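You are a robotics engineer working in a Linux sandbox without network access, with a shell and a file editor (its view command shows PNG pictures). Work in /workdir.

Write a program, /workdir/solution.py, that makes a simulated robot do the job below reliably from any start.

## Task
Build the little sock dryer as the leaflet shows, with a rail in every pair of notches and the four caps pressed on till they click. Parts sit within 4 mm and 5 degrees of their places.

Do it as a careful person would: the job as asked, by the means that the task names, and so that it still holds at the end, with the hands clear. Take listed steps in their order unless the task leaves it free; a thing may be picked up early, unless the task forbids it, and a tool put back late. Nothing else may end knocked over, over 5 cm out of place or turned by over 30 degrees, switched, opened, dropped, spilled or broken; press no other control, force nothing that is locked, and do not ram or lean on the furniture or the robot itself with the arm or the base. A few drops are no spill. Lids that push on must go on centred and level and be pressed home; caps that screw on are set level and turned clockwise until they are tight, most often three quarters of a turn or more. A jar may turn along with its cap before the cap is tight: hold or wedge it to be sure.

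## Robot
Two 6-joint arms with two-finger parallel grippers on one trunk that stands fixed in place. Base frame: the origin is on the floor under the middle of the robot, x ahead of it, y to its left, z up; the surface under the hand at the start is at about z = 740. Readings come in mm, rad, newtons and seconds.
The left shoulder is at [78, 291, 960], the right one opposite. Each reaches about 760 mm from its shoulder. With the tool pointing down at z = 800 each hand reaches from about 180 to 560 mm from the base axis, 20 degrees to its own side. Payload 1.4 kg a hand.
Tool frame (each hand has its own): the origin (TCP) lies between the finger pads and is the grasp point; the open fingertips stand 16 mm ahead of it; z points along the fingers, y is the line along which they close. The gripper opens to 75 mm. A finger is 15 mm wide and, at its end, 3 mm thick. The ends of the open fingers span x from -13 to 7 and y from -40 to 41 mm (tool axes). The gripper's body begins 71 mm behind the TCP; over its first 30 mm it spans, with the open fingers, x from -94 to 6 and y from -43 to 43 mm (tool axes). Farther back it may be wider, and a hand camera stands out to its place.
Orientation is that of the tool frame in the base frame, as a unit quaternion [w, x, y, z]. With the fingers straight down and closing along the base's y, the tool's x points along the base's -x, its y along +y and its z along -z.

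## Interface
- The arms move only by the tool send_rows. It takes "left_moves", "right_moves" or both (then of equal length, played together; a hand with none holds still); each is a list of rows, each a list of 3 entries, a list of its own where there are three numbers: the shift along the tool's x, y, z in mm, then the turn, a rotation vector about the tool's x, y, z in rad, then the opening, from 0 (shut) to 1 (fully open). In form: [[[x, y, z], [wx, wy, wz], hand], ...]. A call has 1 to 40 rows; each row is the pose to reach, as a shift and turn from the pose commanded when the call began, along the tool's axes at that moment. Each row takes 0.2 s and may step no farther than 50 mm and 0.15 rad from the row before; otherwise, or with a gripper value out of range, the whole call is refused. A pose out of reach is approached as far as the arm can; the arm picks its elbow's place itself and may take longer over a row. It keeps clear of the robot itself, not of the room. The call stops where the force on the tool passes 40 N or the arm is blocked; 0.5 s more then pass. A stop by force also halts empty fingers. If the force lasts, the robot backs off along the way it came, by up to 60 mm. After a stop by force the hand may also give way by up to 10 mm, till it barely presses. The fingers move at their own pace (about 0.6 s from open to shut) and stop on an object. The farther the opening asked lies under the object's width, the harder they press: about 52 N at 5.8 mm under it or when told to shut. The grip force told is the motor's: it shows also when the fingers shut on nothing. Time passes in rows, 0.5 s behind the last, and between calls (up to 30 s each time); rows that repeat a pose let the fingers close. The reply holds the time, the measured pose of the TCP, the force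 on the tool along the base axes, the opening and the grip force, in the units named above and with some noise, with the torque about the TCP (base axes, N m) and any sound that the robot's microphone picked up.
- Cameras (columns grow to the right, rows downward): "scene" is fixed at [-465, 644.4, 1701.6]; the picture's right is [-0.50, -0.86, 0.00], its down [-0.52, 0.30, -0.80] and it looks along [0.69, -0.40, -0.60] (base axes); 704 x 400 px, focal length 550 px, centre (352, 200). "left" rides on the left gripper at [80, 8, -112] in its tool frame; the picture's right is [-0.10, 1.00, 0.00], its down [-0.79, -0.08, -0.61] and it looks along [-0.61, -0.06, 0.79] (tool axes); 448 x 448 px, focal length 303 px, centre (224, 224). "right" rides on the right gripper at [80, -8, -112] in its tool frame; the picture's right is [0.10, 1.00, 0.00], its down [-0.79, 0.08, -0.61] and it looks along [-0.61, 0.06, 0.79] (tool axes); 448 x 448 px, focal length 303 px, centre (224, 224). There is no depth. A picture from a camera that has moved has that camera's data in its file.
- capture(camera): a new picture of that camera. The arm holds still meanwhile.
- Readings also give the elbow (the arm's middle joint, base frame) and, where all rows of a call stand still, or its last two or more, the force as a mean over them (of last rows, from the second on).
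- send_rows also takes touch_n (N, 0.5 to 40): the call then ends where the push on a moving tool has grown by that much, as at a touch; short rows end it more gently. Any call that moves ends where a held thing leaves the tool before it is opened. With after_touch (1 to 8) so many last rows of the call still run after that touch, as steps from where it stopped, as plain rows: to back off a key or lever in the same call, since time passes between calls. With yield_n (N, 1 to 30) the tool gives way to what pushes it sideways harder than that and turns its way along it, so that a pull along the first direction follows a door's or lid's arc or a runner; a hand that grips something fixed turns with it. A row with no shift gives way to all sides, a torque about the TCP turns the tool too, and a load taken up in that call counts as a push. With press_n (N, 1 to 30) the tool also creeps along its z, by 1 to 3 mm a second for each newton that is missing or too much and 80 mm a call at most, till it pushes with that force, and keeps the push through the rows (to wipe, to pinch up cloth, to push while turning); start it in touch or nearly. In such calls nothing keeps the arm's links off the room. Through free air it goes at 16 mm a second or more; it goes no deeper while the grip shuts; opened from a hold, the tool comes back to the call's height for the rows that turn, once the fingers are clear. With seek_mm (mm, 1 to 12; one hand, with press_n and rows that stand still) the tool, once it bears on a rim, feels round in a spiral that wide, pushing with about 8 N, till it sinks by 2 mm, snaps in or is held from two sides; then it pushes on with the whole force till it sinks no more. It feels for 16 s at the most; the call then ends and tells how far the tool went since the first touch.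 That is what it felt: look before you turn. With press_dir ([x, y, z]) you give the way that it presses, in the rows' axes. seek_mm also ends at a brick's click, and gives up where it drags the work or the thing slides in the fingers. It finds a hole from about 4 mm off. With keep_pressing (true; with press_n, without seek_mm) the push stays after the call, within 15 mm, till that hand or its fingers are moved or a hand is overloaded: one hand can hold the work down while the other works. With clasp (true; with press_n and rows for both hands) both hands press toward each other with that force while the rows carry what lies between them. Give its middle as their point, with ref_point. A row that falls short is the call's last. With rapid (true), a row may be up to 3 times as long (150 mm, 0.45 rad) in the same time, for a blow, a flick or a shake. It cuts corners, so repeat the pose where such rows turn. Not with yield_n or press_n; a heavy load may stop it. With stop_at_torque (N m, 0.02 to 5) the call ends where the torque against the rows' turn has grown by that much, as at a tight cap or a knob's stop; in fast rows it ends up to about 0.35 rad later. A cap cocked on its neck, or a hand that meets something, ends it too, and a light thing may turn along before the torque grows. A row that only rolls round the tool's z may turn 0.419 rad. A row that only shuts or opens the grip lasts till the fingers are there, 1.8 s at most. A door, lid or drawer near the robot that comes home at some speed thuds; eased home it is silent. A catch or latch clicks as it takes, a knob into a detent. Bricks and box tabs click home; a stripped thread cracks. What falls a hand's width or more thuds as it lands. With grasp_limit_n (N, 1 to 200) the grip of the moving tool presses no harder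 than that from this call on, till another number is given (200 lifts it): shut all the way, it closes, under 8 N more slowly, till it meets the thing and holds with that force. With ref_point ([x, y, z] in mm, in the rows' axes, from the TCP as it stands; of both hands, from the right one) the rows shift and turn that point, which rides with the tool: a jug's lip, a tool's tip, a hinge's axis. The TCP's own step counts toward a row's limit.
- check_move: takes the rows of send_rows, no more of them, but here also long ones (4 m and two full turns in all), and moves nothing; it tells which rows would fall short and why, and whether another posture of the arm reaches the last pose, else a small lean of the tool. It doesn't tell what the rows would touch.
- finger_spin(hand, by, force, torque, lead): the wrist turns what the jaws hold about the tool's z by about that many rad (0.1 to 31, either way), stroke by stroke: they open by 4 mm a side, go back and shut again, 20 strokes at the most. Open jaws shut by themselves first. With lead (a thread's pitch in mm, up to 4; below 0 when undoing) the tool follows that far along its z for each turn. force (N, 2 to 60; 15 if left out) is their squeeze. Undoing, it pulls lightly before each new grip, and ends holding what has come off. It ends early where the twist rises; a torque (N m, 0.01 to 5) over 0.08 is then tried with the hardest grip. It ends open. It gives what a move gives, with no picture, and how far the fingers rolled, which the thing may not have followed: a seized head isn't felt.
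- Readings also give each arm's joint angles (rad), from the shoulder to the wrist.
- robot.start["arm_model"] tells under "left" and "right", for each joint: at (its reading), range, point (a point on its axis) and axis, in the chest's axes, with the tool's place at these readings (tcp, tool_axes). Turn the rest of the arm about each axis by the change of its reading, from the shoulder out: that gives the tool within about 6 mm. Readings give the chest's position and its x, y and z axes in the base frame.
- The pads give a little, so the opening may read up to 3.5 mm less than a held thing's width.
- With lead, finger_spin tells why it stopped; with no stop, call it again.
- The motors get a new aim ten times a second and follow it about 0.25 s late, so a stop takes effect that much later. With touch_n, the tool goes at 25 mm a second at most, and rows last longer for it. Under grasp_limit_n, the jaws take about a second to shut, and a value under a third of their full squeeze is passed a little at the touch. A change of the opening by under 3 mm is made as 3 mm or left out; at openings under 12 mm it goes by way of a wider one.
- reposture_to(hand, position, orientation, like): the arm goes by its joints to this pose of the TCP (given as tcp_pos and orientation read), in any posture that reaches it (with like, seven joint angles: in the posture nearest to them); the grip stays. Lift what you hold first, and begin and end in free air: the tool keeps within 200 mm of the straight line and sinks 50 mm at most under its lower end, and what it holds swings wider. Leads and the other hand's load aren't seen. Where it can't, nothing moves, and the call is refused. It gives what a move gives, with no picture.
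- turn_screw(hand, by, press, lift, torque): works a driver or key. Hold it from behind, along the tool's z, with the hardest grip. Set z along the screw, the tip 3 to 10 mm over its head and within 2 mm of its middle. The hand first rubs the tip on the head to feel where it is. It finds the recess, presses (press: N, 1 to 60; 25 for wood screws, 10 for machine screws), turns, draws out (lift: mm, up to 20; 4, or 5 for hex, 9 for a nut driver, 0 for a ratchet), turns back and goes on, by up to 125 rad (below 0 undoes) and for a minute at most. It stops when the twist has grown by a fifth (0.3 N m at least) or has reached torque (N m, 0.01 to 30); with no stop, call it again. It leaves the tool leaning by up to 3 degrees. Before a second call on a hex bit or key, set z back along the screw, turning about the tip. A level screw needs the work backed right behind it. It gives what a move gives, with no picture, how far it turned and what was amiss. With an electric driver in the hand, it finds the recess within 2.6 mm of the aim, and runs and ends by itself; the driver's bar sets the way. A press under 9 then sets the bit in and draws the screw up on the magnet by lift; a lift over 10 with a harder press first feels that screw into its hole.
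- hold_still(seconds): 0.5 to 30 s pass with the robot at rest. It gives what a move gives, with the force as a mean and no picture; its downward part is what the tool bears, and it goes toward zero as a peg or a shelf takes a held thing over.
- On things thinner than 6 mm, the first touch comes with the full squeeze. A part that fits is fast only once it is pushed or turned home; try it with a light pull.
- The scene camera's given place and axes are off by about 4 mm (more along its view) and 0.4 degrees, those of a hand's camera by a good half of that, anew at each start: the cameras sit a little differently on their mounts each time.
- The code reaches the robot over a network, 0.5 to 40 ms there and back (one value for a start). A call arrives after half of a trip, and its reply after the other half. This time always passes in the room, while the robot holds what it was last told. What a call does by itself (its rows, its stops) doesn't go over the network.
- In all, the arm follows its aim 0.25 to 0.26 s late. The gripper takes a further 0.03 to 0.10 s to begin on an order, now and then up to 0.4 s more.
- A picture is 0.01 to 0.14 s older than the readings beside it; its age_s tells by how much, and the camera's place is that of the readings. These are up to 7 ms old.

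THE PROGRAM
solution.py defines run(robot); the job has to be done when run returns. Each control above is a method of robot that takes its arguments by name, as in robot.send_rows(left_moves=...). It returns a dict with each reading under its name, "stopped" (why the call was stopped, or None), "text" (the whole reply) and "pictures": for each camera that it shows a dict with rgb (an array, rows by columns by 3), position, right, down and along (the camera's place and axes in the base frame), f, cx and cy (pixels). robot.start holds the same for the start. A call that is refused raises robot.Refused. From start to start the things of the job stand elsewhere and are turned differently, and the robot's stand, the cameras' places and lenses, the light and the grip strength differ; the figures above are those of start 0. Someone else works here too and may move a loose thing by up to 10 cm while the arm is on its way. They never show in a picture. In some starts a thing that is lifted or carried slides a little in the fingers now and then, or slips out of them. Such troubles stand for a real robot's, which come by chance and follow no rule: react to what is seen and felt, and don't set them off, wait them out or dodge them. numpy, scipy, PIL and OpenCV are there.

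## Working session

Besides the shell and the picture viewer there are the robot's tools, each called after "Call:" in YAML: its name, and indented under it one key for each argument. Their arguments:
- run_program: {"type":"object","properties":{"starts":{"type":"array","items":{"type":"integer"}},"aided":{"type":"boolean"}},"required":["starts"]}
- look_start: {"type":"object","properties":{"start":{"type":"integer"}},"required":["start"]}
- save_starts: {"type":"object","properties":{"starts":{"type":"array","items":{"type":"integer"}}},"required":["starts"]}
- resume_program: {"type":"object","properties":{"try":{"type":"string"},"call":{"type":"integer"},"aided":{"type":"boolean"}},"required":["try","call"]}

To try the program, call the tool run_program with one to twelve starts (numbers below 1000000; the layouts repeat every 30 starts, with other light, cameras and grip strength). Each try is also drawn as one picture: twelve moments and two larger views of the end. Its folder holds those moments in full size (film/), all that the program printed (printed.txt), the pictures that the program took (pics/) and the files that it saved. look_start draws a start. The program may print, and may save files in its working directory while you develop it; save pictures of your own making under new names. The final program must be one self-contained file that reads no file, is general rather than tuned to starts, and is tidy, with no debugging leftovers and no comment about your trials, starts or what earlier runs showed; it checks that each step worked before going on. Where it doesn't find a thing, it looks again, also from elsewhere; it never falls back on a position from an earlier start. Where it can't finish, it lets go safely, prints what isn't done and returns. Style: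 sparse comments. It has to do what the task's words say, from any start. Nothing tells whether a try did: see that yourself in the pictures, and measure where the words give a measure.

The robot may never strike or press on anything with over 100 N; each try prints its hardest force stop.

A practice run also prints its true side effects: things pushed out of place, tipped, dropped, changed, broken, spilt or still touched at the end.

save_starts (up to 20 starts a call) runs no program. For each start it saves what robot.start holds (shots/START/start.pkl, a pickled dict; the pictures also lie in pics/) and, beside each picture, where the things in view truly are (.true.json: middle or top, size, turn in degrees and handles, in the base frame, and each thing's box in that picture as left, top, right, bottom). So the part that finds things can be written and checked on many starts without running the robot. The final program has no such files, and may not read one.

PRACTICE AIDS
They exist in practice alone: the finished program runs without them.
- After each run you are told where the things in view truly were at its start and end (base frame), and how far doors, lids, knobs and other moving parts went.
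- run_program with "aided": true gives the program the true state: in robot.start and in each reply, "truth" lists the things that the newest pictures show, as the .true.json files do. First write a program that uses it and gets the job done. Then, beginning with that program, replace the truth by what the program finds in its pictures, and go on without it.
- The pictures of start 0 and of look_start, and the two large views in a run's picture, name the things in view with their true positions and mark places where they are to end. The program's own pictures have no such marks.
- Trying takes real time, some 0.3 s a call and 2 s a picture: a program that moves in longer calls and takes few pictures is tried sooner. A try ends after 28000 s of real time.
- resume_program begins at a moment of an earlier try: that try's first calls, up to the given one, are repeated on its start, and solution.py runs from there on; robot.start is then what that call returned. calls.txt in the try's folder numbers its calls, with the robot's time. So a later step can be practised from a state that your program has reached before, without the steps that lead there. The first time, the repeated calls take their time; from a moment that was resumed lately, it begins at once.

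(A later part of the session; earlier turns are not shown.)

```bash
cd /workdir && for s in 7 9 12 17 25 28 5 10 3; do echo "== $s"; grep -E "MOVE .* ca[0-9]|heard snap|STOPPED|TROUBLE the cap" runs/017_start$s/log.txt | sed 's/  */ /g; s/STOPPED.*/BLOCKED/; s/REPLY heard snap/SNAP/; s/MOVE //; s/TROUBLE the cap //' | cut -c1-110 | head -16; done
```

```text
== 7
[537] left ca1 cost 10.7 w 17 tilt 51>50 at [-8. -4.6 17.5] to [568.9 27.4 989.5]
[566] BLOCKED
[575] is not home
[575] left ca1 cost 37.4 w 17 tilt 90>90 at [-7.1 7.1 10.5] to [570.8 26.5 989.6]
[585] SNAP
[588] left ca3 cost 4.1 w 17 tilt 20>20 at [-4.1 -4.1 19.5] to [359.3 180.8 989.2]
[609] SNAP
[612] right ca2 cost 9.8 w 17 tilt 40>40 at [-4.2 -7.2 17.1] to [534.9 -20.1 989.7]
[632] SNAP
[635] left ca0 cost 4.2 w 17 tilt 31>30 at [-5.1 5.1 18.4] to [325.4 135.2 989.5]
[655] SNAP
== 9
[507] left ca1 cost 8.7 w 17 tilt 40>40 at [ 8.1 -2.2 19.1] to [546.3 86.8 989.6]
[527] SNAP
[530] left ca2 cost 3.4 w 17 tilt 21>20 at [ 5. 2.9 19.5] to [316.5 208. 989.4]
[547] SNAP
[550] right ca0 RELAY cost 19.1 w 17 tilt 11>6 at [ 0.7 0.2 21.3] to [ 385. -159.4 753.1]
[573] left ca0 cost 8.7 w 17 tilt 41>40 at [ 8.1 -2.2 19.1] to [519.7 34.2 989.7]
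[594] SNAP
[597] left ca3 RELAY cost 24.1 w 17 tilt 10>10 at [-9.4 0. 8.8] to [396.2 328.5 748.4]
[622] left ca3 cost 7.9 w 17 tilt 20>70 at [ 7.2 7.2 12.1] to [289.8 155.5 989.3]
[644] SNAP
== 12
[452] left ca1 cost 4.0 w 17 tilt 20>20 at [-2.9 -5. 19.5] to [391.1 228.5 989.5]
[475] SNAP
[478] left ca3 cost 10.1 w 17 tilt 50>50 at [-4.6 -8. 15.5] to [548.7 21.1 989.5]
[497] BLOCKED
[497] SNAP
[501] left ca0 cost 5.9 w 17 tilt 50>50 at [-0. -9.3 15.5] to [345.3 192.8 989.3]
[526] SNAP
[529] right ca2 cost 19.8 w 17 tilt 39>100 at [-0. -9.4 3.8] to [501.8 -13. 989.6]
[550] BLOCKED
[559] is not home
[559] right ca2 cost 28.6 w 17 tilt 40>40 at [ 4.2 -7.2 17.1] to [503.2 -13.5 989.6]
[573] SNAP
== 17
[533] left ca0 cost 7.7 w 17 tilt 41>40 at [ 5.9 5.9 17.1] to [540.8 131.4 989.3]
[555] SNAP
[558] left ca3 cost 3.1 w 17 tilt 20>20 at [ 4.1 4.1 19.5] to [312.7 256.5 989.1]
[578] SNAP
[581] left ca2 cost 11.0 w 17 tilt 30>30 at [ 7.2 0. 18.4] to [512.6 80.6 989.6]
[602] SNAP
[605] left ca1 RELAY cost 24.3 w 17 tilt 30>40 at [-2.8 0. -1.9] to [ 372.7 -102.9 765.5]
[627] right ca1 cost 10.6 w 17 tilt 10>80 at [ 7.3 7.3 10.3] to [284.8 207.2 989.3]
[660] is not home
[660] left ca1 cost 9.3 w 17 tilt 11>10 at [ 4.2 0. 20.4] to [284.7 205.8 989.3]
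[670] SNAP
== 25
[474] right ca2 cost 9.3 w 17 tilt 40>40 at [ 2.2 8.1 17.1] to [520.5 -16.3 989.4]
[495] SNAP
[498] left ca3 cost 3.4 w 17 tilt 20>20 at [ 4.1 4.1 19.5] to [331. 163.4 989.2]
[520] SNAP
[523] right ca1 cost 9.9 w 17 tilt 25>70 at [-7.2 7.2 12.1] to [480.1 -58.3 989.6]
[546] SNAP
[549] right ca0 RELAY cost 13.4 w 17 tilt 11>6 at [ 0.7 0.2 21.3] to [ 289.9 -122.1 742.1]
[571] left ca0 cost 3.5 w 17 tilt 20>20 at [ 5.6 -1.5 19.5] to [290.8 120.2 989.3]
[592] SNAP
== 28
[540] left ca1 cost 7.0 w 17 tilt 30>30 at [ 7.2 0. 20.4] to [509.7 103.7 989.7]
[564] SNAP
[567] left ca2 cost 7.4 w 17 tilt 31>30 at [ 6.9 -1.9 20.4] to [493.4 48. 989.9]
[570] is not where it was
[577] right ca3 cost 10.2 w 17 tilt 38>40 at [ 4.2 7.2 19.1] to [493.4 48. 989.9]
[597] SNAP
[600] left ca0 cost 7.8 w 17 tilt 30>30 at [ 1.4 -2.5 20.9] to [261.2 178.6 989.6]
[622] SNAP
[625] left ca2 cost 16.6 w 17 tilt 42>40 at [ 2.2 -8.1 19.1] to [243.6 121.5 989.9]
[648] SNAP
== 5
[551] right ca0 cost 13.5 w 17 tilt 20>70 at [-2.7 -9.9 12.1] to [625.4 35.1 989.5]
[569] BLOCKED
[578] is not home
[578] left ca0 cost 42.4 w 17 tilt 89>90 at [-1.8 6.8 8.5] to [625.1 35.1 989.6]
[590] SNAP
[593] right ca3 cost 11.6 w 17 tilt 1>90 at [ -0. -10. 8.5] to [613.6 -22. 989.6]
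[616] BLOCKED
[616] SNAP
[620] right ca2 cost 6.8 w 17 tilt 29>30 at [-3.6 -6.2 18.4] to [369.5 84.4 989.6]
[640] SNAP
[643] right ca1 cost 5.8 w 17 tilt 30>30 at [-0. -7.2 18.4] to [358.5 27.3 989.7]
[663] SNAP
== 10
[526] right ca0 RELAY cost 23.9 w 17 tilt 10>6 at [ 0.7 -0.2 21.3] to [ 327.3 -258.2 742.1]
[548] right ca0 RELAY cost 21.5 w 17 tilt 9>5 at [-4.2 0. 20.4] to [ 458.3 -319.4 753.1]
[570] right ca0 RELAY cost 22.3 w 17 tilt 10>8 at [ 0.6 0.4 21.3] to [ 457.9 -317.2 753.1]
[594] right ca1 RELAY cost 22.4 w 17 tilt 20>14 at [-0.8 0.8 21.3] to [ 415. -439.7 742.1]
[616] right ca0 RELAY cost 22.9 w 17 tilt 30>18 at [-2.5 -1.4 20.9] to [ 543.3 -215.6 753.1]
[640] right ca1 RELAY cost 21.8 w 17 tilt 0>15 at [-2.2 1.3 21. ] to [ 446. -322.4 753.1]
[661] right ca0 RELAY cost 21.9 w 17 tilt 10>6 at [-4.1 1.1 20.4] to [ 345.5 -275. 742.1]
[683] right ca1 RELAY cost 22.1 w 17 tilt 0>15 at [-2.2 -1.3 21. ] to [ 418.9 -287.2 753.1]
[705] right ca0 RELAY cost 22.0 w 17 tilt 0>15 at [-2.2 1.3 21. ] to [ 425.9 -220.9 753.1]
[727] right ca1 RELAY cost 21.7 w 17 tilt 10>6 at [ 0.7 -0.2 21.3] to [ 332.9 -226.4 742.1]
[748] left ca1 RELAY cost 22.4 w 17 tilt 29>16 at [-6.9 1.9 18.4] to [325.8 244.4 742.1]
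[771] right ca0 RELAY cost 21.6 w 17 tilt 10>6 at [-4.1 1.1 20.4] to [ 474.3 -201.8 753.1]
== 3
[480] left ca2 cost 12.0 w 17 tilt 39>40 at [-5.9 -5.9 19.1] to [517.1 94.6 989.6]
[501] SNAP
[504] left ca3 cost 11.6 w 17 tilt 41>40 at [-4.2 -7.2 17.1] to [293.7 225.8 989.5]
[504] right ca0 RELAY cost 12.5 w 17 tilt 0>0 at [ 0.6 -2.4 21. ] to [ 302.3 -146.3 751. ]
[527] left ca0 cost 3.1 w 17 tilt 20>20 at [-5.8 0. 19.5] to [294.9 227.6 989.5]
[548] SNAP
[551] left ca3 cost 19.8 w 17 tilt 40>40 at [-5.9 5.9 17.1] to [486.8 44.2 989.9]
[551] left ca3 cost 24.8 w 17 tilt 40>40 at [-5.9 5.9 17.1] to [486.8 44.2 989.9]
[551] left ca3 cost 29.8 w 17 tilt 40>40 at [-5.9 5.9 17.1] to [486.8 44.2 989.9]
[551] right ca3 RELAY cost 29.4 w 17 tilt 30>18 at [-2.5 -1.4 20.9] to [228.1 5.5 742.1]
[573] left ca3 RELAY cost 26.1 w 17 tilt 19>7 at [-1. -0.3 21.3] to [ 288.4 -138.5 753.1]
[595] left ca3 cost 24.2 w 17 tilt 30>30 at [-7.2 0. 20.4] to [487.5 43.9 989.9]
[617] SNAP
```

```bash
cd /workdir; ls; wc -l src/*
```

```text
dev
pics
runs
shots
solution.py
src
start0
v
   146 src/a_kin.py
   219 src/b_space.py
   197 src/c_shapes.py
   221 src/d_view.py
   299 src/e_arm.py
   217 src/f_world.py
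   317 src/g_plan.py
   133 src/h_find.py
   342 src/i_work.py
   187 src/j_search.py
   193 src/k_build.py
  2471 total
```

```bash
cd /workdir; cat src/g_plan.py
```

```text
# ---------------------------------------------------------------- grips, seats and plans

def degrees(first, last, step):
    return np.arange(first, last + step / 2, step) * DEG


def pinch(point, closing, pitches, depths):
    """Tool poses that close along the y of the frame closing and have a point so deep between the pads."""
    return np.array([shift(*point) @ closing @ rot(1, pitch) @ DOWN @ rot(2, flip) @ shift(2.5, 0, -depth)
                     for pitch in pitches for depth in depths for flip in (0, PI)])


class Grips:
    """The ways to hold one kind of part, and the turns (twins) that leave the part as it is."""

    def __init__(self, kind, twins, families):
        rows = [(tool, width, width + room, cost + extra)
                for tools, width, rooms, cost in families for tool in tools for room, extra in zip(rooms, (0, 3))]
        tools, width, opening, cost = map(np.array, zip(*rows))
        space, first = Space("left", SHAPES[kind].blocks), len(ROBOT_BLOCKS)
        keep = np.flatnonzero(space.finger_distance(tools, width + 1, first) > -0.3)
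        for back in (0, 8, 20, 40):
            poses = tools[keep] @ shift(z=-back)
            body = np.min([space.distance(c, poses, first) for c in space.clusters[2:5]], 0)
            keep = keep[(space.finger_distance(poses, opening[keep], first) > 0.7) & (body > 12)]
        standoff, left = np.zeros(len(tools)), keep
        for back in range(24, 73, 8):
            standoff[left] = back
            left = left[space.finger_distance(tools[left] @ shift(z=-back), width[left], first) < 13]
        keep = np.setdiff1d(keep, left)
        self.tools, self.width, self.opening, self.cost, self.standoff = (a[keep] for a in (tools, width, opening, cost, standoff))
        self.twins = twins


def arm_grips(kind):
    level, across, along = np.eye(4), rot(0, PI / 2), rot(2, PI / 2)
    spots = {"wide": (57, 78, 98), "narrow": (54, 64)}[kind]
    teeth = {"wide": ((77.5, 26.2), (104.2, 9.6)), "narrow": ((69.2, 9.6),)}[kind]
    families = [(pinch((x, 0, z), level, degrees(-90, 90, 6), (8,)), 12, (18, 9), x / 40 + z / 10) for x in spots for z in (10, 17)]
    families += [(pinch((x, 0, 13), across, degrees(0, 350, 10), (5, 10)), 26, (16, 8), 1 + x / 40) for x in spots]
    families += [(pinch((x, 0, z), along, degrees(-104, 104, 6.5), (8, 12)), width, (4.6,), 9 + z / 10)
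                 for x, width in teeth for z in (19, 22, 25)]
    # from behind a lying arm, a finger just clears the floor of the notch
    families += [(pinch((x, 0, NOTCH_FLOOR + (11 + 5.9 * np.sin(lean)) / np.cos(lean)), along, (PI / 2 + lean, -PI / 2 - lean), (7, 9, 11)),
                  width, (4.6,), 9 + 12 * lean) for x, width in teeth for lean in degrees(14, 38, 4)]
    return Grips(kind, rot(2, np.array([0, PI])), families)


def all_grips():
    level, rolls = np.eye(4), degrees(0, 345, 15)
    upright = [(pinch((0, 0, z), level, degrees(0, 170, 10), (depth,)), 16 if z < 115 else 13 if z < 215 else 10, (24,), cost + depth / 6)
               for z, cost in ((90, 1), (135, 0), (165, 0), (198, 0), (232, 1), (242, 2)) for depth in (2, 11)]
    rail = [(pinch((x, 0, 0), level, degrees(-48, 48, 12), (depth,))[::2], 8, (16,), x / 25 + depth / 6)
            for x in (0, 40, 80) for depth in (6, 12)]
    cap = [(pinch((0, 0, z), level, degrees(0, 150, 10), (depth,)), 2 * CAP_RADIUS, (16, 7), cost)
           for z, depth, cost in ((11, 7, 0), (11, 10, 0.5), (13, 10, 1.5), (8, 10, 1.5), (10, 12.5, 2.5))]
    base = [(pinch((x, 0, 9.1), level, degrees(-45, 45, 15), (10,)), 12, (20,), abs(x) / 20) for x in (-60, 0, 60)]
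    base += [(pinch((x, y, 33), rot(2, turn), degrees(-45, 45, 15), (10,)), 24.7, (16,), 6)
             for x in (-FOOT_X, FOOT_X) for y in (-SOCKET_Y, SOCKET_Y) for turn in degrees(0, 160, 20)]
    return {"upright": Grips("upright", rot(2, rolls), upright), "cap": Grips("cap", rot(2, rolls), cap),
            "rail": Grips("rail", np.concatenate([rot(0, rolls), rot(0, rolls) @ rot(2, PI)]), rail),
            "base": Grips("base", level[None], base), "wide": arm_grips("wide"), "narrow": arm_grips("narrow")}


GRIPS = all_grips()
LYING = rot(1, PI / 2)
RESTS = {"base": [np.eye(4)], "rail": [shift(z=6.3)], "upright": [shift(-125, 0, 8) @ rot(1, PI / 2 + 0.004)],
         "cap": [np.eye(4), shift(-9.5, 0, CAP_RADIUS) @ LYING, shift(z=CAP_HEIGHT) @ rot(1, PI)]}
RESTS["wide"] = RESTS["narrow"] = [np.eye(4), shift(0, 13, 11.4) @ rot(0, PI / 2), shift(z=ARM_HEIGHT) @ rot(0, PI)]
RELAY_RESTS = {kind: rests[:2] for kind, rests in RESTS.items()}
RELAY_RESTS["cap"] += [shift(z=11.3) @ rot(1, pitch * DEG) @ shift(z=-9.5) for pitch in (15, 110)]


class Seat:
    """Where a part belongs: its key points meet points of the parts in one or two other seats, coming down their z.
    Gates are the heights over the seat at which it has to be lined up to get on."""

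    def __init__(self, kind, supports, keys, gates, force, above=None):
        self.kind, self.supports, self.keys = kind, supports, np.array(keys, float)
        self.gates, self.force, self.above = gates, force, above or gates[0] + 26
        self.part = None

    @property
    def holders(self):
        return [(seat.part, point) for seat, point in self.supports]

    def points(self, height):
        return np.array([apply(holder.pose, np.add(point, (0, 0, height))) for holder, point in self.holders])

    def pose(self, height=0.0):
        points, pose = self.points(height), self.holders[0][0].pose.copy()
        if len(points) == 2:
            x = unit(points[1] - points[0])
            y = unit(np.cross(pose[:3, 2] + self.holders[1][0].pose[:3, 2], x))
            pose[:3, :3] = np.c_[x, y, np.cross(x, y)]
        pose[:3, 3] = points.mean(0) - pose[:3, :3] @ self.keys.mean(0)
        return pose

    def offsets(self, part):
        return apply(inv(self.pose()) @ part.pose, self.keys) - self.keys

    def height(self, part):
        return self.offsets(part)[:, 2].mean()

    def top(self, part):
        return self.offsets(part)[:, 2].max()

    def entered(self, part):
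        """Whether a part is past the first gate."""
        upright = self.kind == "rail" or part.pose[2, 2] > 0.97
        return upright and (norm(self.offsets(part)[:, :2]) < 5.5).all() and -7 < self.top(part) < self.gates[0] - 3

    def holds(self, part):
        return part.clicked if self.kind == "cap" else self.entered(part) and self.top(part) < 5


class Spot:
    """A place on the table or the board where a part can be put down."""
    above, force, holders = 35.0, 0.0, ()

    def __init__(self, kind, pose):
        self.kind, self.final = kind, pose

    def pose(self, height=0.0):
        return shift(z=height) @ self.final

    def height(self, part):
        return part.middle[2] - apply(self.final, part.shape.middle)[2]


def rate(space, kind, pose, carried, force=0.0, some=None):
    """Cost of each twin and grip to take or leave a part at a pose and hold it at the poses carried; inf where it fails."""
    grips = GRIPS[kind]
    shape = len(grips.twins), len(grips.tools)
    t, g = np.nonzero(np.ones(shape, bool) if some is None else np.broadcast_to(some, shape))
    tools, cost = grips.twins[t] @ grips.tools[g], np.zeros(len(t))
    stages = [(pose, back, grips.opening) for back in (0, 1, 0.4)] + [(at, 0, grips.width) for at in carried[::-1]]
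    for solid in (False, True):
        for k, (at, back, gap) in enumerate(stages):
            if not len(t):
                break
            q = ik(space.hand, at @ tools @ shift(z=-back * grips.standoff[g]), 0.06)
            good = reachable(q)
            if solid:
                fingers, rest, _ = space.clearances(q, gap[g]).T
                good = (fingers > 0.5) & (rest > 5)
                limit = np.minimum(q - LOWEST, HIGHEST - q).min(1)
                cost = cost + (0.5 * np.maximum(4 - fingers, 0) + 0.25 * np.maximum(18 - rest, 0) + 6 * np.maximum(0.25 - limit, 0)
                               + 3 * np.maximum(-0.65 - q[:, 2], 0) + 0.4 * q[:, 4] ** 2) * 3 / len(stages)
                if k == 0:
                    cost += force / 25 * (jacobian(space.hand, q)[:, 2] ** 2 / STIFFNESS).sum(1)
            t, g, tools, cost = t[good], g[good], tools[good], cost[good]
    out = np.full(shape, np.inf)
    out[t, g] = cost
    return out


def lift_of(part):
    return 52.0 if part.kind == "upright" and part.pose[2, 2] > 0.9 else 30.0


class Move:
    """One pick and place by one hand."""

    def __init__(self, hand, part, seat, taking, leaving):
        grips = GRIPS[part.kind]
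        costs = taking.min(0) + leaving.min(0) + grips.cost + part.shunned
        self.hand, self.part, self.seat, self.index = hand, part, seat, costs.argmin()
        self.cost = costs[self.index]
        self.from_twin, self.to_twin = (grips.twins[c[:, self.index].argmin()] for c in (taking, leaving))
        self.grip, self.width = grips.tools[self.index], grips.width[self.index]
        self.opening, self.standoff = grips.opening[self.index], grips.standoff[self.index]
        self.origin = part.pose

    def shun(self):
        """Makes this grip and those like it less welcome."""
        tools = GRIPS[self.part.kind].tools
        apart = norm(untwist(inv(self.grip) @ tools) * (1, 1, 1, 50, 50, 50))
        self.part.shunned = self.part.shunned + 1 + 4 * np.exp(-(apart / 20) ** 2)


def cheapest(moves):
    return min((m for m in moves if m.cost < np.inf), key=lambda m: m.cost, default=None)


class Planner:
    RELAY_COST = 9.0

    def __init__(self, world):
        self.world = world

    def spaces(self, part):
        blocks = self.world.blocks([part])
        return {hand: Space(hand, blocks + arm_blocks(other, PARKED[other], 75.0), horizon=18.0) for hand, other in OTHER.items()}

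    def takings(self, part, spaces):
        return {hand: rate(spaces[hand], part.kind, part.pose, [shift(z=lift_of(part)) @ part.pose]) for hand in HANDS}

    @staticmethod
    def leaving(space, seat, taking=None):
        some = None if taking is None else np.isfinite(taking).any(0)
        heights = np.linspace(0, seat.above, int(seat.above / 45) + 2)[1:]
        return rate(space, seat.kind, seat.pose(), [seat.pose(h) for h in heights], seat.force, some)

    def direct(self, parts, seat):
        moves = []
        for part in parts:
            spaces = self.spaces(part)
            for hand, taking in self.takings(part, spaces).items():
                moves.append(Move(hand, part, seat, taking, self.leaving(spaces[hand], seat, taking)))
        return cheapest(moves)

    def regrip(self, part, seat):
        """The move that takes hold of a part that has entered its seat but is not home."""
        moves = []
        for hand, space in self.spaces(part).items():
            costs = rate(space, part.kind, part.pose, [shift(z=12) @ part.pose, seat.pose()], 2 * seat.force)
            moves.append(Move(hand, part, seat, costs, costs))
        return cheapest(moves)

    def spots(self, part, count, rests, room=14.0):
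        """Free places, at random, for a part."""
        world, shape = self.world, part.shape
        places = np.c_[RNG.uniform((200, -450), (620, 500), (count, 2)), np.full(count, TABLE)]
        poses = shift_by(places) @ rot(2, RNG.uniform(-PI, PI, count)) @ np.array(rests)[RNG.integers(len(rests), size=count)]
        poses = poses[world.on_table(apply(poses, shape.balls[:, :3]), 18).all(1)]
        on_board = apply(inv(world.board.pose) @ poses, shape.balls[:, :3])
        raised = (np.abs(on_board[..., :2] - (0, 95)) < (145, 110)).all((1, 2))
        poses = shift(z=BOARD_TOP * raised) @ poses
        others = world.blocks([part, world.board], table=False) + moved(world.board.pose, world.board.shape.blocks[1:])
        plate = moved(world.board.pose, world.board.shape.blocks[:1])
        apart = [Space("left", blocks, horizon=room + 1).distance(Cluster(6, shape.balls), poses) > room for blocks in (others, plate)]
        return [Spot(part.kind, pose) for pose in poses[apart[0] & (apart[1] | raised)]]

    def relay(self, part, seat, tries):
        """The first of two moves that bring a part to its seat by way of the table."""
        spaces = self.spaces(part)
        takings = {hand: t for hand, t in self.takings(part, spaces).items() if np.isfinite(t).any()}
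        leavings = {hand: self.leaving(spaces[hand], seat) for hand in HANDS}
        moves = []
        for spot in self.spots(part, 30 * tries, RELAY_RESTS[part.kind])[:tries]:
            first = cheapest(Move(hand, part, spot, t, self.leaving(spaces[hand], spot, t)) for hand, t in takings.items())
            if first:
                then = cheapest(Move(hand, part, seat, self.leaving(spaces[hand], spot, t), t) for hand, t in leavings.items())
                first.cost += self.RELAY_COST + (then.cost if then else 200 + 20 * (1 - spot.final[2, 2]))
                moves.append(first)
        return cheapest(moves)

    def way_out(self, move):
        """A move that puts down the part of a move that failed, with the grip as it is."""
        part, grips = move.part, GRIPS[move.part.kind]
        space, only = self.spaces(part)[move.hand], np.arange(len(grips.tools)) == move.index
        held = np.where(only, 0, np.inf)[None]
        for rests, room in ((RELAY_RESTS[part.kind], 14), (RELAY_RESTS[part.kind] + [np.eye(4)] * (part.kind == "upright"), 7)):
            spots = self.spots(part, 6000, rests, room)[:200] + [Spot(part.kind, move.origin)] * (part.kind == "rail")
            if out := cheapest(Move(move.hand, part, spot, held, self.leaving(space, spot, held)) for spot in spots):
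                out.seat.final = out.seat.final @ out.to_twin @ inv(move.to_twin)
                out.to_twin = move.to_twin
                return out
        return None

    def plan(self, parts, seat):
        if seat.entered(parts[0]):
            return self.regrip(parts[0], seat)
        best = self.direct(parts, seat)
        for tries in (60, 200):
            if best is None or best.cost > (16 if tries == 60 else 200):
                nearest = sorted(parts, key=lambda p: p.shunned.sum())[:2]
                best = cheapest([m for m in [best] + [self.relay(p, seat, tries) for p in nearest] if m])
        return best

    def building_site(self):
        """The move that slides the base to where both hands work best, or None if it stands well enough."""
        world, base = self.world, self.world.base
        builder, helper = (min(HANDS, key=lambda hand: norm(ROOT[hand] - p.middle)) for p in (world.board, world.tray))

        def awkwardness(pose):
            feet = apply(pose, [(-FOOT_X, 0, 0), (FOOT_X, 0, 0)])[:, :2] - ROOT[builder][:2]
            askew = np.abs(unit(feet) @ pose[:2, 0])
            return (((np.maximum(norm(feet) + 130 * askew ** 2 - 450, 0) + np.maximum(380 - norm(feet), 0)) / 60) ** 2).sum() + (
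                max(norm(pose[:2, 3] - ROOT[helper][:2]) - 440, 0) / 40) ** 2

        spaces, balls, now = self.spaces(base), Cluster(6, base.shape.balls), awkwardness(base.pose)
        around = Space("left", world.blocks([base], table=False), horizon=12.0)
        least, moves = around.distance(balls, base.pose[None])[0] - 0.5, []
        for spot in sorted(self.spots(base, 20000, RESTS["base"]), key=lambda s: awkwardness(s.final)):
            if len(moves) >= 20 or awkwardness(spot.final) > now - 1:
                break
            way = between(base.pose, spot.final, 12)
            if abs(untwist(inv(way[0]) @ way[-1])[5]) < 100 * DEG and around.distance(balls, way).min() > least:
                for hand, space in spaces.items():
                    taking = rate(space, "base", base.pose, way[3::3])
                    move = Move(hand, base, spot, taking, rate(space, "base", spot.final, [], 0, np.isfinite(taking)))
                    move.cost = 0.1 * move.cost + awkwardness(spot.final)
                    moves += [move] * int(move.cost < np.inf)
        return cheapest(moves)


def leaflet(base):
    """The seats, step by step."""
    def arms(kind):
        keys = [(-SOCKET_Y, 0, 0), (SOCKET_Y, 0, 0)]
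        gates = [z - SHOULDER[kind] for z in (UPRIGHT_LENGTH, SHOULDER["narrow"]) if z > SHOULDER[kind]]
        return [Seat(kind, [(s, (0, 0, SHOULDER[kind])) for s in pair], keys, gates, 3) for pair in (sockets[:2], sockets[2:])]

    def rails(pair):
        tops = UPRIGHT_LENGTH - SHOULDER[pair[0].kind]
        return [Seat("rail", [(s, (x, 0, NOTCH_FLOOR + 4)) for s in pair], [(-FOOT_X, 0, 0), (FOOT_X, 0, 0)],
                     [ARM_HEIGHT - NOTCH_FLOOR], 3, tops + 20 if x == 0 else None) for x in NOTCHES[pair[0].kind]]

    footing = Seat("base", [], [(0, 0, 0)], [0], 0)
    footing.part = base
    sockets = [Seat("upright", [(footing, (x, y, SOCKET_FLOOR))], [(0, 0, 0)], [SOCKET_TOP - SOCKET_FLOOR], 8)
               for x in (-FOOT_X, FOOT_X) for y in (-SOCKET_Y, SOCKET_Y)]
    wide, narrow = arms("wide"), arms("narrow")
    caps = [Seat("cap", [(s, (0, 0, UPRIGHT_LENGTH - CAP_DEPTH))], [(0, 0, 0)], [CAP_DEPTH], 28) for s in sockets]
    return [sockets, wide, rails(wide), narrow, caps, rails(narrow)]
```

```bash
cd /workdir; cat src/i_work.py
```

```text
# ---------------------------------------------------------------- skills

ELBOW_ROOM = 18.0  # the robot refuses to bring its arms close to each other


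def pad_spread(local, along, across, pitch, cant):
    """Doubt about a held part: it may slide and pitch between the pads, but hardly move across them."""
    about = adjoint(inv(local))
    return about @ spread_about((0, 0, 6), (along, across, along), (cant, pitch, cant)) @ about.T


def slip_spread(part):
    return pad_spread(part.local, 5, 0.3, 6, 0.5)


def flat_spread(part, shifts, turn, rise=0.05, tilt=0.01):
    """Doubt about a part that may have slid on the table."""
    about = adjoint(inv(part.pose) @ shift_by(part.middle))
    return about @ spread_about((0, 0, 0), (shifts, shifts, rise), (tilt, tilt, turn)) @ about.T


def misfit_slopes(part, seat):
    """Slopes of how far a part's key points lie from its holders' axes."""
    def point_slopes(thing, point):
        pose, slopes = thing.locate()
        return np.diag([1, 1, 0.6]) @ pose[:3, :3] @ np.c_[np.eye(3), np.cross(point, np.eye(3))] @ slopes
    rise = (0, 0, seat.height(part))
    rows = [point_slopes(part, key) - point_slopes(holder, np.add(point, rise)) for key, (holder, point) in zip(seat.keys, seat.holders)]
    return np.vstack(rows) / np.sqrt(len(rows))


def doubt(slopes, cov):
    return np.sqrt(np.trace(slopes @ cov @ slopes.T))


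class Hands:
    """Moving about, looking, picking and placing."""

    def __init__(self, world):
        self.world, self.arms, self.estimate = world, world.arms, world.estimate

    def free_arms(self):
        return [arm for arm in self.arms.values() if arm.load is None]

    def space(self, arm, also=(), gap=None):
        load = arm.load
        balls = load and Cluster(6, np.c_[apply(load.local, load.shape.balls[:, :3]), load.shape.balls[:, 3]])
        blocks = self.world.blocks([load]) + padded(arm.partner.blocks + list(also), ELBOW_ROOM)
        return Space(arm.hand, blocks, arm.gap if gap is None else gap, balls)

    def make_way(self, arm, posture):
        """Parks the other arm if it stands near the way to a posture."""
        room = Space(arm.hand, arm.partner.blocks, 75.0, self.space(arm).load, 90.0)
        if room.clearance(np.linspace(arm.posture, posture, 12)).min() < 80:
            try:
                self.park(arm.partner)
            except Trouble:
                self.park(arm)
                self.park(arm.partner)

    def travel(self, arm, posture, make_way=True, opening=None):
        if not reachable(posture):
            raise Trouble(f"the {arm.hand} arm cannot reach its goal")
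        if opening is not None and self.space(arm).clearances(arm.posture, opening)[0, 0] > 12:
            arm.set_opening(opening)
        if make_way and not self.parked(arm.partner):
            self.make_way(arm, posture)
        space = self.space(arm)
        path = space.path(arm.posture, posture)
        if path is None:
            raise Trouble(f"no free way for the {arm.hand} arm")
        dbg("travel", arm.hand, len(path), "clear %.0f" % space.clearance(space.paced(path)).min())
        arm.follow(arm.motors([path[0], *space.paced(path)])[1:], hold=2)
        if opening is not None:
            arm.set_opening(opening)

    def parked(self, arm):
        return np.abs(arm.q - PARKED[arm.hand]).max() < 0.2

    def park(self, arm):
        if not self.parked(arm):
            self.travel(arm, PARKED[arm.hand], False)

    def viewpoints(self, arm, target, near, far, also=(), count=5000):
        """Free postures in which the camera has a point well in view."""
        rise = np.arcsin(RNG.uniform(0.05, 1, count))
        aim = rot(2, RNG.uniform(-PI, PI, count)) @ rot(1, PI / 2 + rise) @ rot(2, RNG.uniform(-PI, PI, count))
        cameras = shift_by(target) @ aim @ shift(z=-RNG.uniform(near, far, count)) @ rot(0, -12 * DEG)
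        q = ik(arm.hand, cameras @ inv(arm.mount), 0.12)
        q = q[reachable(q)]
        return q[self.space(arm, also=also, gap=75.0).clearance(q) > 28] if len(q) else q

    def worth(self, arm, posture, slopes, parts):
        """The doubt that would be left after a picture from a posture."""
        world, guess = self.world, copy.deepcopy(self.estimate)
        q = posture - arm.bias(arm.q)
        camera = arm.locate_camera(q)
        lens = Lens(camera[0], arm.f, arm.centre, world.screens(arm, q), world.bare_table())
        guess.fade(arm.leftover, 0, 0.003 ** 2 * np.eye(6))
        evidence = []
        for part, outline in zip(parts, lens.outlines([(p.pose, p.shape) for p in parts], world.scene(), 70)):
            if outline.length > 30:
                pose, part_slopes = relative(camera, part.locate())
                evidence.append((part_slopes, *outline.information(pose, np.where(outline.silhouette & ~outline.pale, 0.5, 0.15))))
        if evidence:
            guess.absorb(*stacked(evidence)[:2])
        return doubt(slopes, guess.cov)

    def seek(self, view, part, spread):
        """Seeks, within a spread, a part that a picture did not show where it should be."""
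        part.loosen(spread)
        self.world.observe(view.arm, view, [p for p in self.world.parts if p is not part])

    def watch(self, arm, part, seat, also=(), stay=True):
        """Brings an arm to where it sees best how a part lies to its seat."""
        slopes, parts = misfit_slopes(part, seat), [part] + [holder for holder, _ in seat.holders]
        target = seat.points(seat.height(part)).mean(0)
        size = 130 + 1.1 * np.ptp(seat.keys[:, 0])
        postures = list(self.viewpoints(arm, target, size, size + 170, also)[:16])
        if stay and self.space(arm, also=also).clearance(arm.posture)[0] > 20:
            postures.append(arm.posture)
        costs = [self.worth(arm, q, slopes, parts) + Space.stride(arm.posture, q) / 12000 for q in postures]
        for k in np.argsort(costs)[:3]:
            with suppress(Trouble):
                if np.abs(postures[k] - arm.posture).max() > 0.01:
                    self.travel(arm, postures[k], False, 75.0)
                dbg("watch expects %.2f of" % costs[k], len(costs))
                return

    def doubt(self, part, seat):
        return doubt(misfit_slopes(part, seat), self.estimate.cov)

    def measure(self, arm, part, seat, also, wanted=0.5):
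        """Looks until it is known well enough how a held part lies to its seat."""
        base, seat_found, part_found, sought = self.world.base, False, False, False
        for look in range(6):
            if look:
                self.watch(arm.partner, part, seat, also, look == 1)
            view = self.world.observe(arm.partner if look else arm)
            part_found = part.found or (part_found and not part.missed)
            if part.missed and not sought and (look or part.kind != "upright"):
                sought = True
                self.seek(view, part, slip_spread(part))
            seat_found |= any(p.found and p.seen > 100 for p, _ in seat.holders)
            dbg("doubt %.2f" % self.doubt(part, seat), "misfit", seat.misfit(part))
            if base.missed and base.seen > 300 and not seat_found:
                raise Moved(base)
            if look and seat_found and part_found and self.doubt(part, seat) < wanted * (1 + 0.6 * look):
                return
        if self.doubt(part, seat) > 2.5:
            raise Trouble(f"the {part.kind} cannot be seen over its place")

    def examine(self, part, seat, first):
        """Finds how a part that nobody holds lies in or near its seat; False if it is not seen there."""
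        arms, base, misses, found = [first, first.partner], self.world.base, 0, False
        rise = 0.5 if part.kind == "upright" else 4  # an upright that has entered its socket drops to the floor
        part.put(base, inv(base.pose) @ seat.pose(), spread_about((0, 0, 0), (2.5, 2.5, rise), (1.5, 1.8, 1)))
        for look in range(6):
            arm = arms[look % 2]
            if look > 1:
                self.watch(arm, part, seat, stay=False)
            self.world.observe(arm)
            misses, found = misses + part.missed, found or part.found
            dbg("examine %.2f" % self.doubt(part, seat), seat.misfit(part), seat.offsets(part)[:, 2])
            if misses == 3 + found:
                break
            if look and found and self.doubt(part, seat) < 0.8 + 0.15 * look:
                return True
        return False

    # -- taking

    def take(self, move):
        arm, part = self.arms[move.hand], move.part

        def tool(back=0.0):
            return part.pose @ move.from_twin @ move.grip @ shift(z=-back)

        self.travel(arm, ik(arm.hand, tool(move.standoff + 12)), opening=move.opening)
        self.world.observe(arm)
        if part.missed:
            part.sure, holder = False, part if part is self.world.base else part.parent
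            if holder is not None and holder.missed:
                raise Moved(holder)
            raise Trouble(f"the {part.kind} is not where it was")
        within = np.clip((move.opening - move.width) / 4.5, 1.0, 2.3)
        weights = np.diag([1, 1, 0.7, 30, 30, 30])
        arm.glide(tool(move.standoff - 6))
        arm.settle(tool(move.standoff - 6), weights, within, 4)
        arm.glide(tool(), 5.0)
        arm.settle(tool(), weights, within, 3)
        dbg("take at", pose_error(arm.pose, tool()) * [1, 1, 1, 57, 57, 57])
        slip = untwist(inv(arm.pose) @ tool()) * (1, 0, 1, 0, 1, 0)
        arm.set_opening(0.0)
        dbg("gap", arm.gap, move.width)
        if not -4.5 < arm.gap - move.width < 1:
            part.sure = False
            arm.set_opening(move.opening)
            arm.glide(arm.pose @ shift(z=-move.standoff))
            raise Trouble(f"the {part.kind} was not gripped")
        local = twist(slip) @ inv(move.to_twin @ move.grip)
        part.put(arm, local, pad_spread(local, 1.3, 0.5, 1.3, 0.6))
        arm.load, arm.load_width = part, arm.gap

    def lift(self, arm, height):
        arm.glide(shift(z=height) @ arm.pose, 6.0)

    # -- leaving

    def holding(self, move, height):
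        """The tool pose that holds the part at a height over its seat."""
        return move.seat.pose(height) @ inv(move.part.local)

    def push(self, move, height, force, pace=4.0):
        """Aims the part at a height over its seat and bears down on it; False if the arm gave up."""
        arm, seat = self.arms[move.hand], move.seat
        give = arm.give(seat.points(height).mean(0), -force * seat.pose()[:3, 2])
        try:
            arm.glide(self.holding(move, height), pace, give)
        except Stopped:
            return False
        dbg("push to %.1f F %.0f" % (height, force), seat.misfit(move.part), "f", arm.force)
        return True

    def lower(self, move, height, stride):
        """Guides the part down to a height over its seat, pushing a little where it sticks."""
        part, seat, force = move.part, move.seat, 0.0
        limit = min(seat.force, 8)
        for _ in range(30):
            now = seat.height(part)
            if seat.top(part) < height + 1.5 or part.clicked:
                return True
            if not self.push(move, max(now - (stride if force == 0 else 5), height - 1), force):
                break
            if now - seat.height(part) > 1.5:
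                force = max(force - 1, 0) * (now - seat.height(part) < 6)
            elif force >= limit:
                break
            else:
                force = min(1.5 * force + 2, limit)
        return False

    def swept(self, move):
        """The room that the arm takes up while it seats a part and draws back."""
        heights = np.linspace(0, move.seat.gates[0] + 12, 3)
        tools = [self.holding(move, h) for h in heights] + [self.holding(move, 0) @ shift(z=-move.standoff - 20)]
        return [b for q in ik(move.hand, np.array(tools)) if reachable(q) for b in arm_blocks(move.hand, q, move.opening)]

    def bring(self, move):
        arm, part, seat = self.arms[move.hand], move.part, move.seat
        self.travel(arm, ik(arm.hand, self.holding(move, seat.above)))
        if seat.height(part) > seat.gates[0] + 22:
            arm.glide(self.holding(move, seat.gates[0] + 16))
        part.loosen(pad_spread(part.local, 0.7, 0.1, 0.7, 0.1))

    def pass_gate(self, move, gate):
        arm, part, seat = self.arms[move.hand], move.part, move.seat
        depth = 20 if part.kind == "upright" else 7.5
        for attempt in range(4):
            if not gate + 3 < seat.height(part) < gate + 24:
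                arm.glide(self.holding(move, gate + 9), 6.0)
            self.measure(arm, part, seat, self.swept(move))
            hover = shift(*RNG.normal(size=2) * 0.4 * max(attempt - 1, 0)) @ self.holding(move, gate + 5)
            arm.glide(hover, 4.0)
            left = arm.settle(hover, lever_weights(hover, apply(part.pose, seat.keys), 0.3, 35), 0.8, 8)
            dbg("settle %.2f" % left, seat.misfit(part))
            entered = left < 4 and self.lower(move, gate - depth, 12) and norm(seat.offsets(part)[:, :2]).max() < 5
            if entered or part.clicked:
                return
            dbg("STUCK", gate)
            arm.glide(shift(z=gate + 14 - seat.height(part)) @ arm.pose)
            self.jostled(move, 1.5 + attempt)
        raise Trouble(f"the {part.kind} does not go in")

    def insert(self, move):
        """Brings a part as far home as it goes, and lets go of it."""
        part, seat = move.part, move.seat
        try:
            for gate in seat.gates:
                if seat.top(part) > gate - 3:
                    self.pass_gate(move, gate)
            if part.kind == "cap":
                self.press(move)
            else:
                self.lower(move, -0.5, 16)
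        except Trouble as trouble:
            dbg("NOTE", trouble)
            if not seat.entered(part):
                raise
        self.jostled(move)
        self.release(move)

    def press(self, move):
        for force in (8, 11, 14, 17, 20, 24, 28):
            if move.part.clicked or not self.push(move, min(move.seat.height(move.part), 2) - 1, force):
                return

    def put_down(self, move):
        arm, part = self.arms[move.hand], move.part
        self.travel(arm, ik(arm.hand, self.holding(move, move.seat.above)))
        view = self.world.observe(arm)
        if part.missed and part.kind != "upright":
            self.seek(view, part, slip_spread(part))
        arm.glide(self.holding(move, 9))
        arm.settle(self.holding(move, 6), np.diag([0.4, 0.4, 1, 30, 30, 30]), 2.0, 3)
        for _ in range(3):
            if move.seat.height(part) > 0.5:
                arm.glide(self.holding(move, -2), 3.0)
        dbg("put down", move.seat.height(part))
        self.release(move)
        part.sure = False

    def jostled(self, move, slip=1.0):
        base = self.world.base
        base.loosen(flat_spread(base, 1.0, 0.4))
        move.part.loosen(pad_spread(move.part.local, slip, 0.15, slip, 0.3))
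        for holder, _ in move.seat.holders:
            if holder.kind == "upright":
                holder.loosen(spread_about((0, 0, 15), 0.1, 0.3))

    def release(self, move):
        arm, part = self.arms[move.hand], move.part
        arm.load = None
        arm.follow([arm.q], np.zeros(6))
        arm.set_opening(move.opening)
        part.attach(self.world.base if move.seat.holders else None)
        part.loosen(spread_about(part.shape.middle, 1.0, 0.8))
        arm.glide(arm.pose @ shift(z=-move.standoff - 8), 6.0)

    def slide(self, move):
        arm, base = self.arms[move.hand], move.part
        self.take(move)
        try:
            way = ik(arm.hand, shift(z=1) @ between(base.pose, move.seat.final, 40) @ inv(base.local))
            if reachable(way).all():
                arm.follow(arm.motors(way)[1:])
        finally:
            dbg("slid", untwist(inv(move.seat.final) @ base.pose) * [1, 1, 1, 57, 57, 57])
            flat = shift(*base.pose[:2, 3], TABLE) @ rot(2, heading(base.pose))
            self.release(move)
            base.put(None, flat, 0)
            base.loosen(flat_spread(base, 5, 2.5))
```

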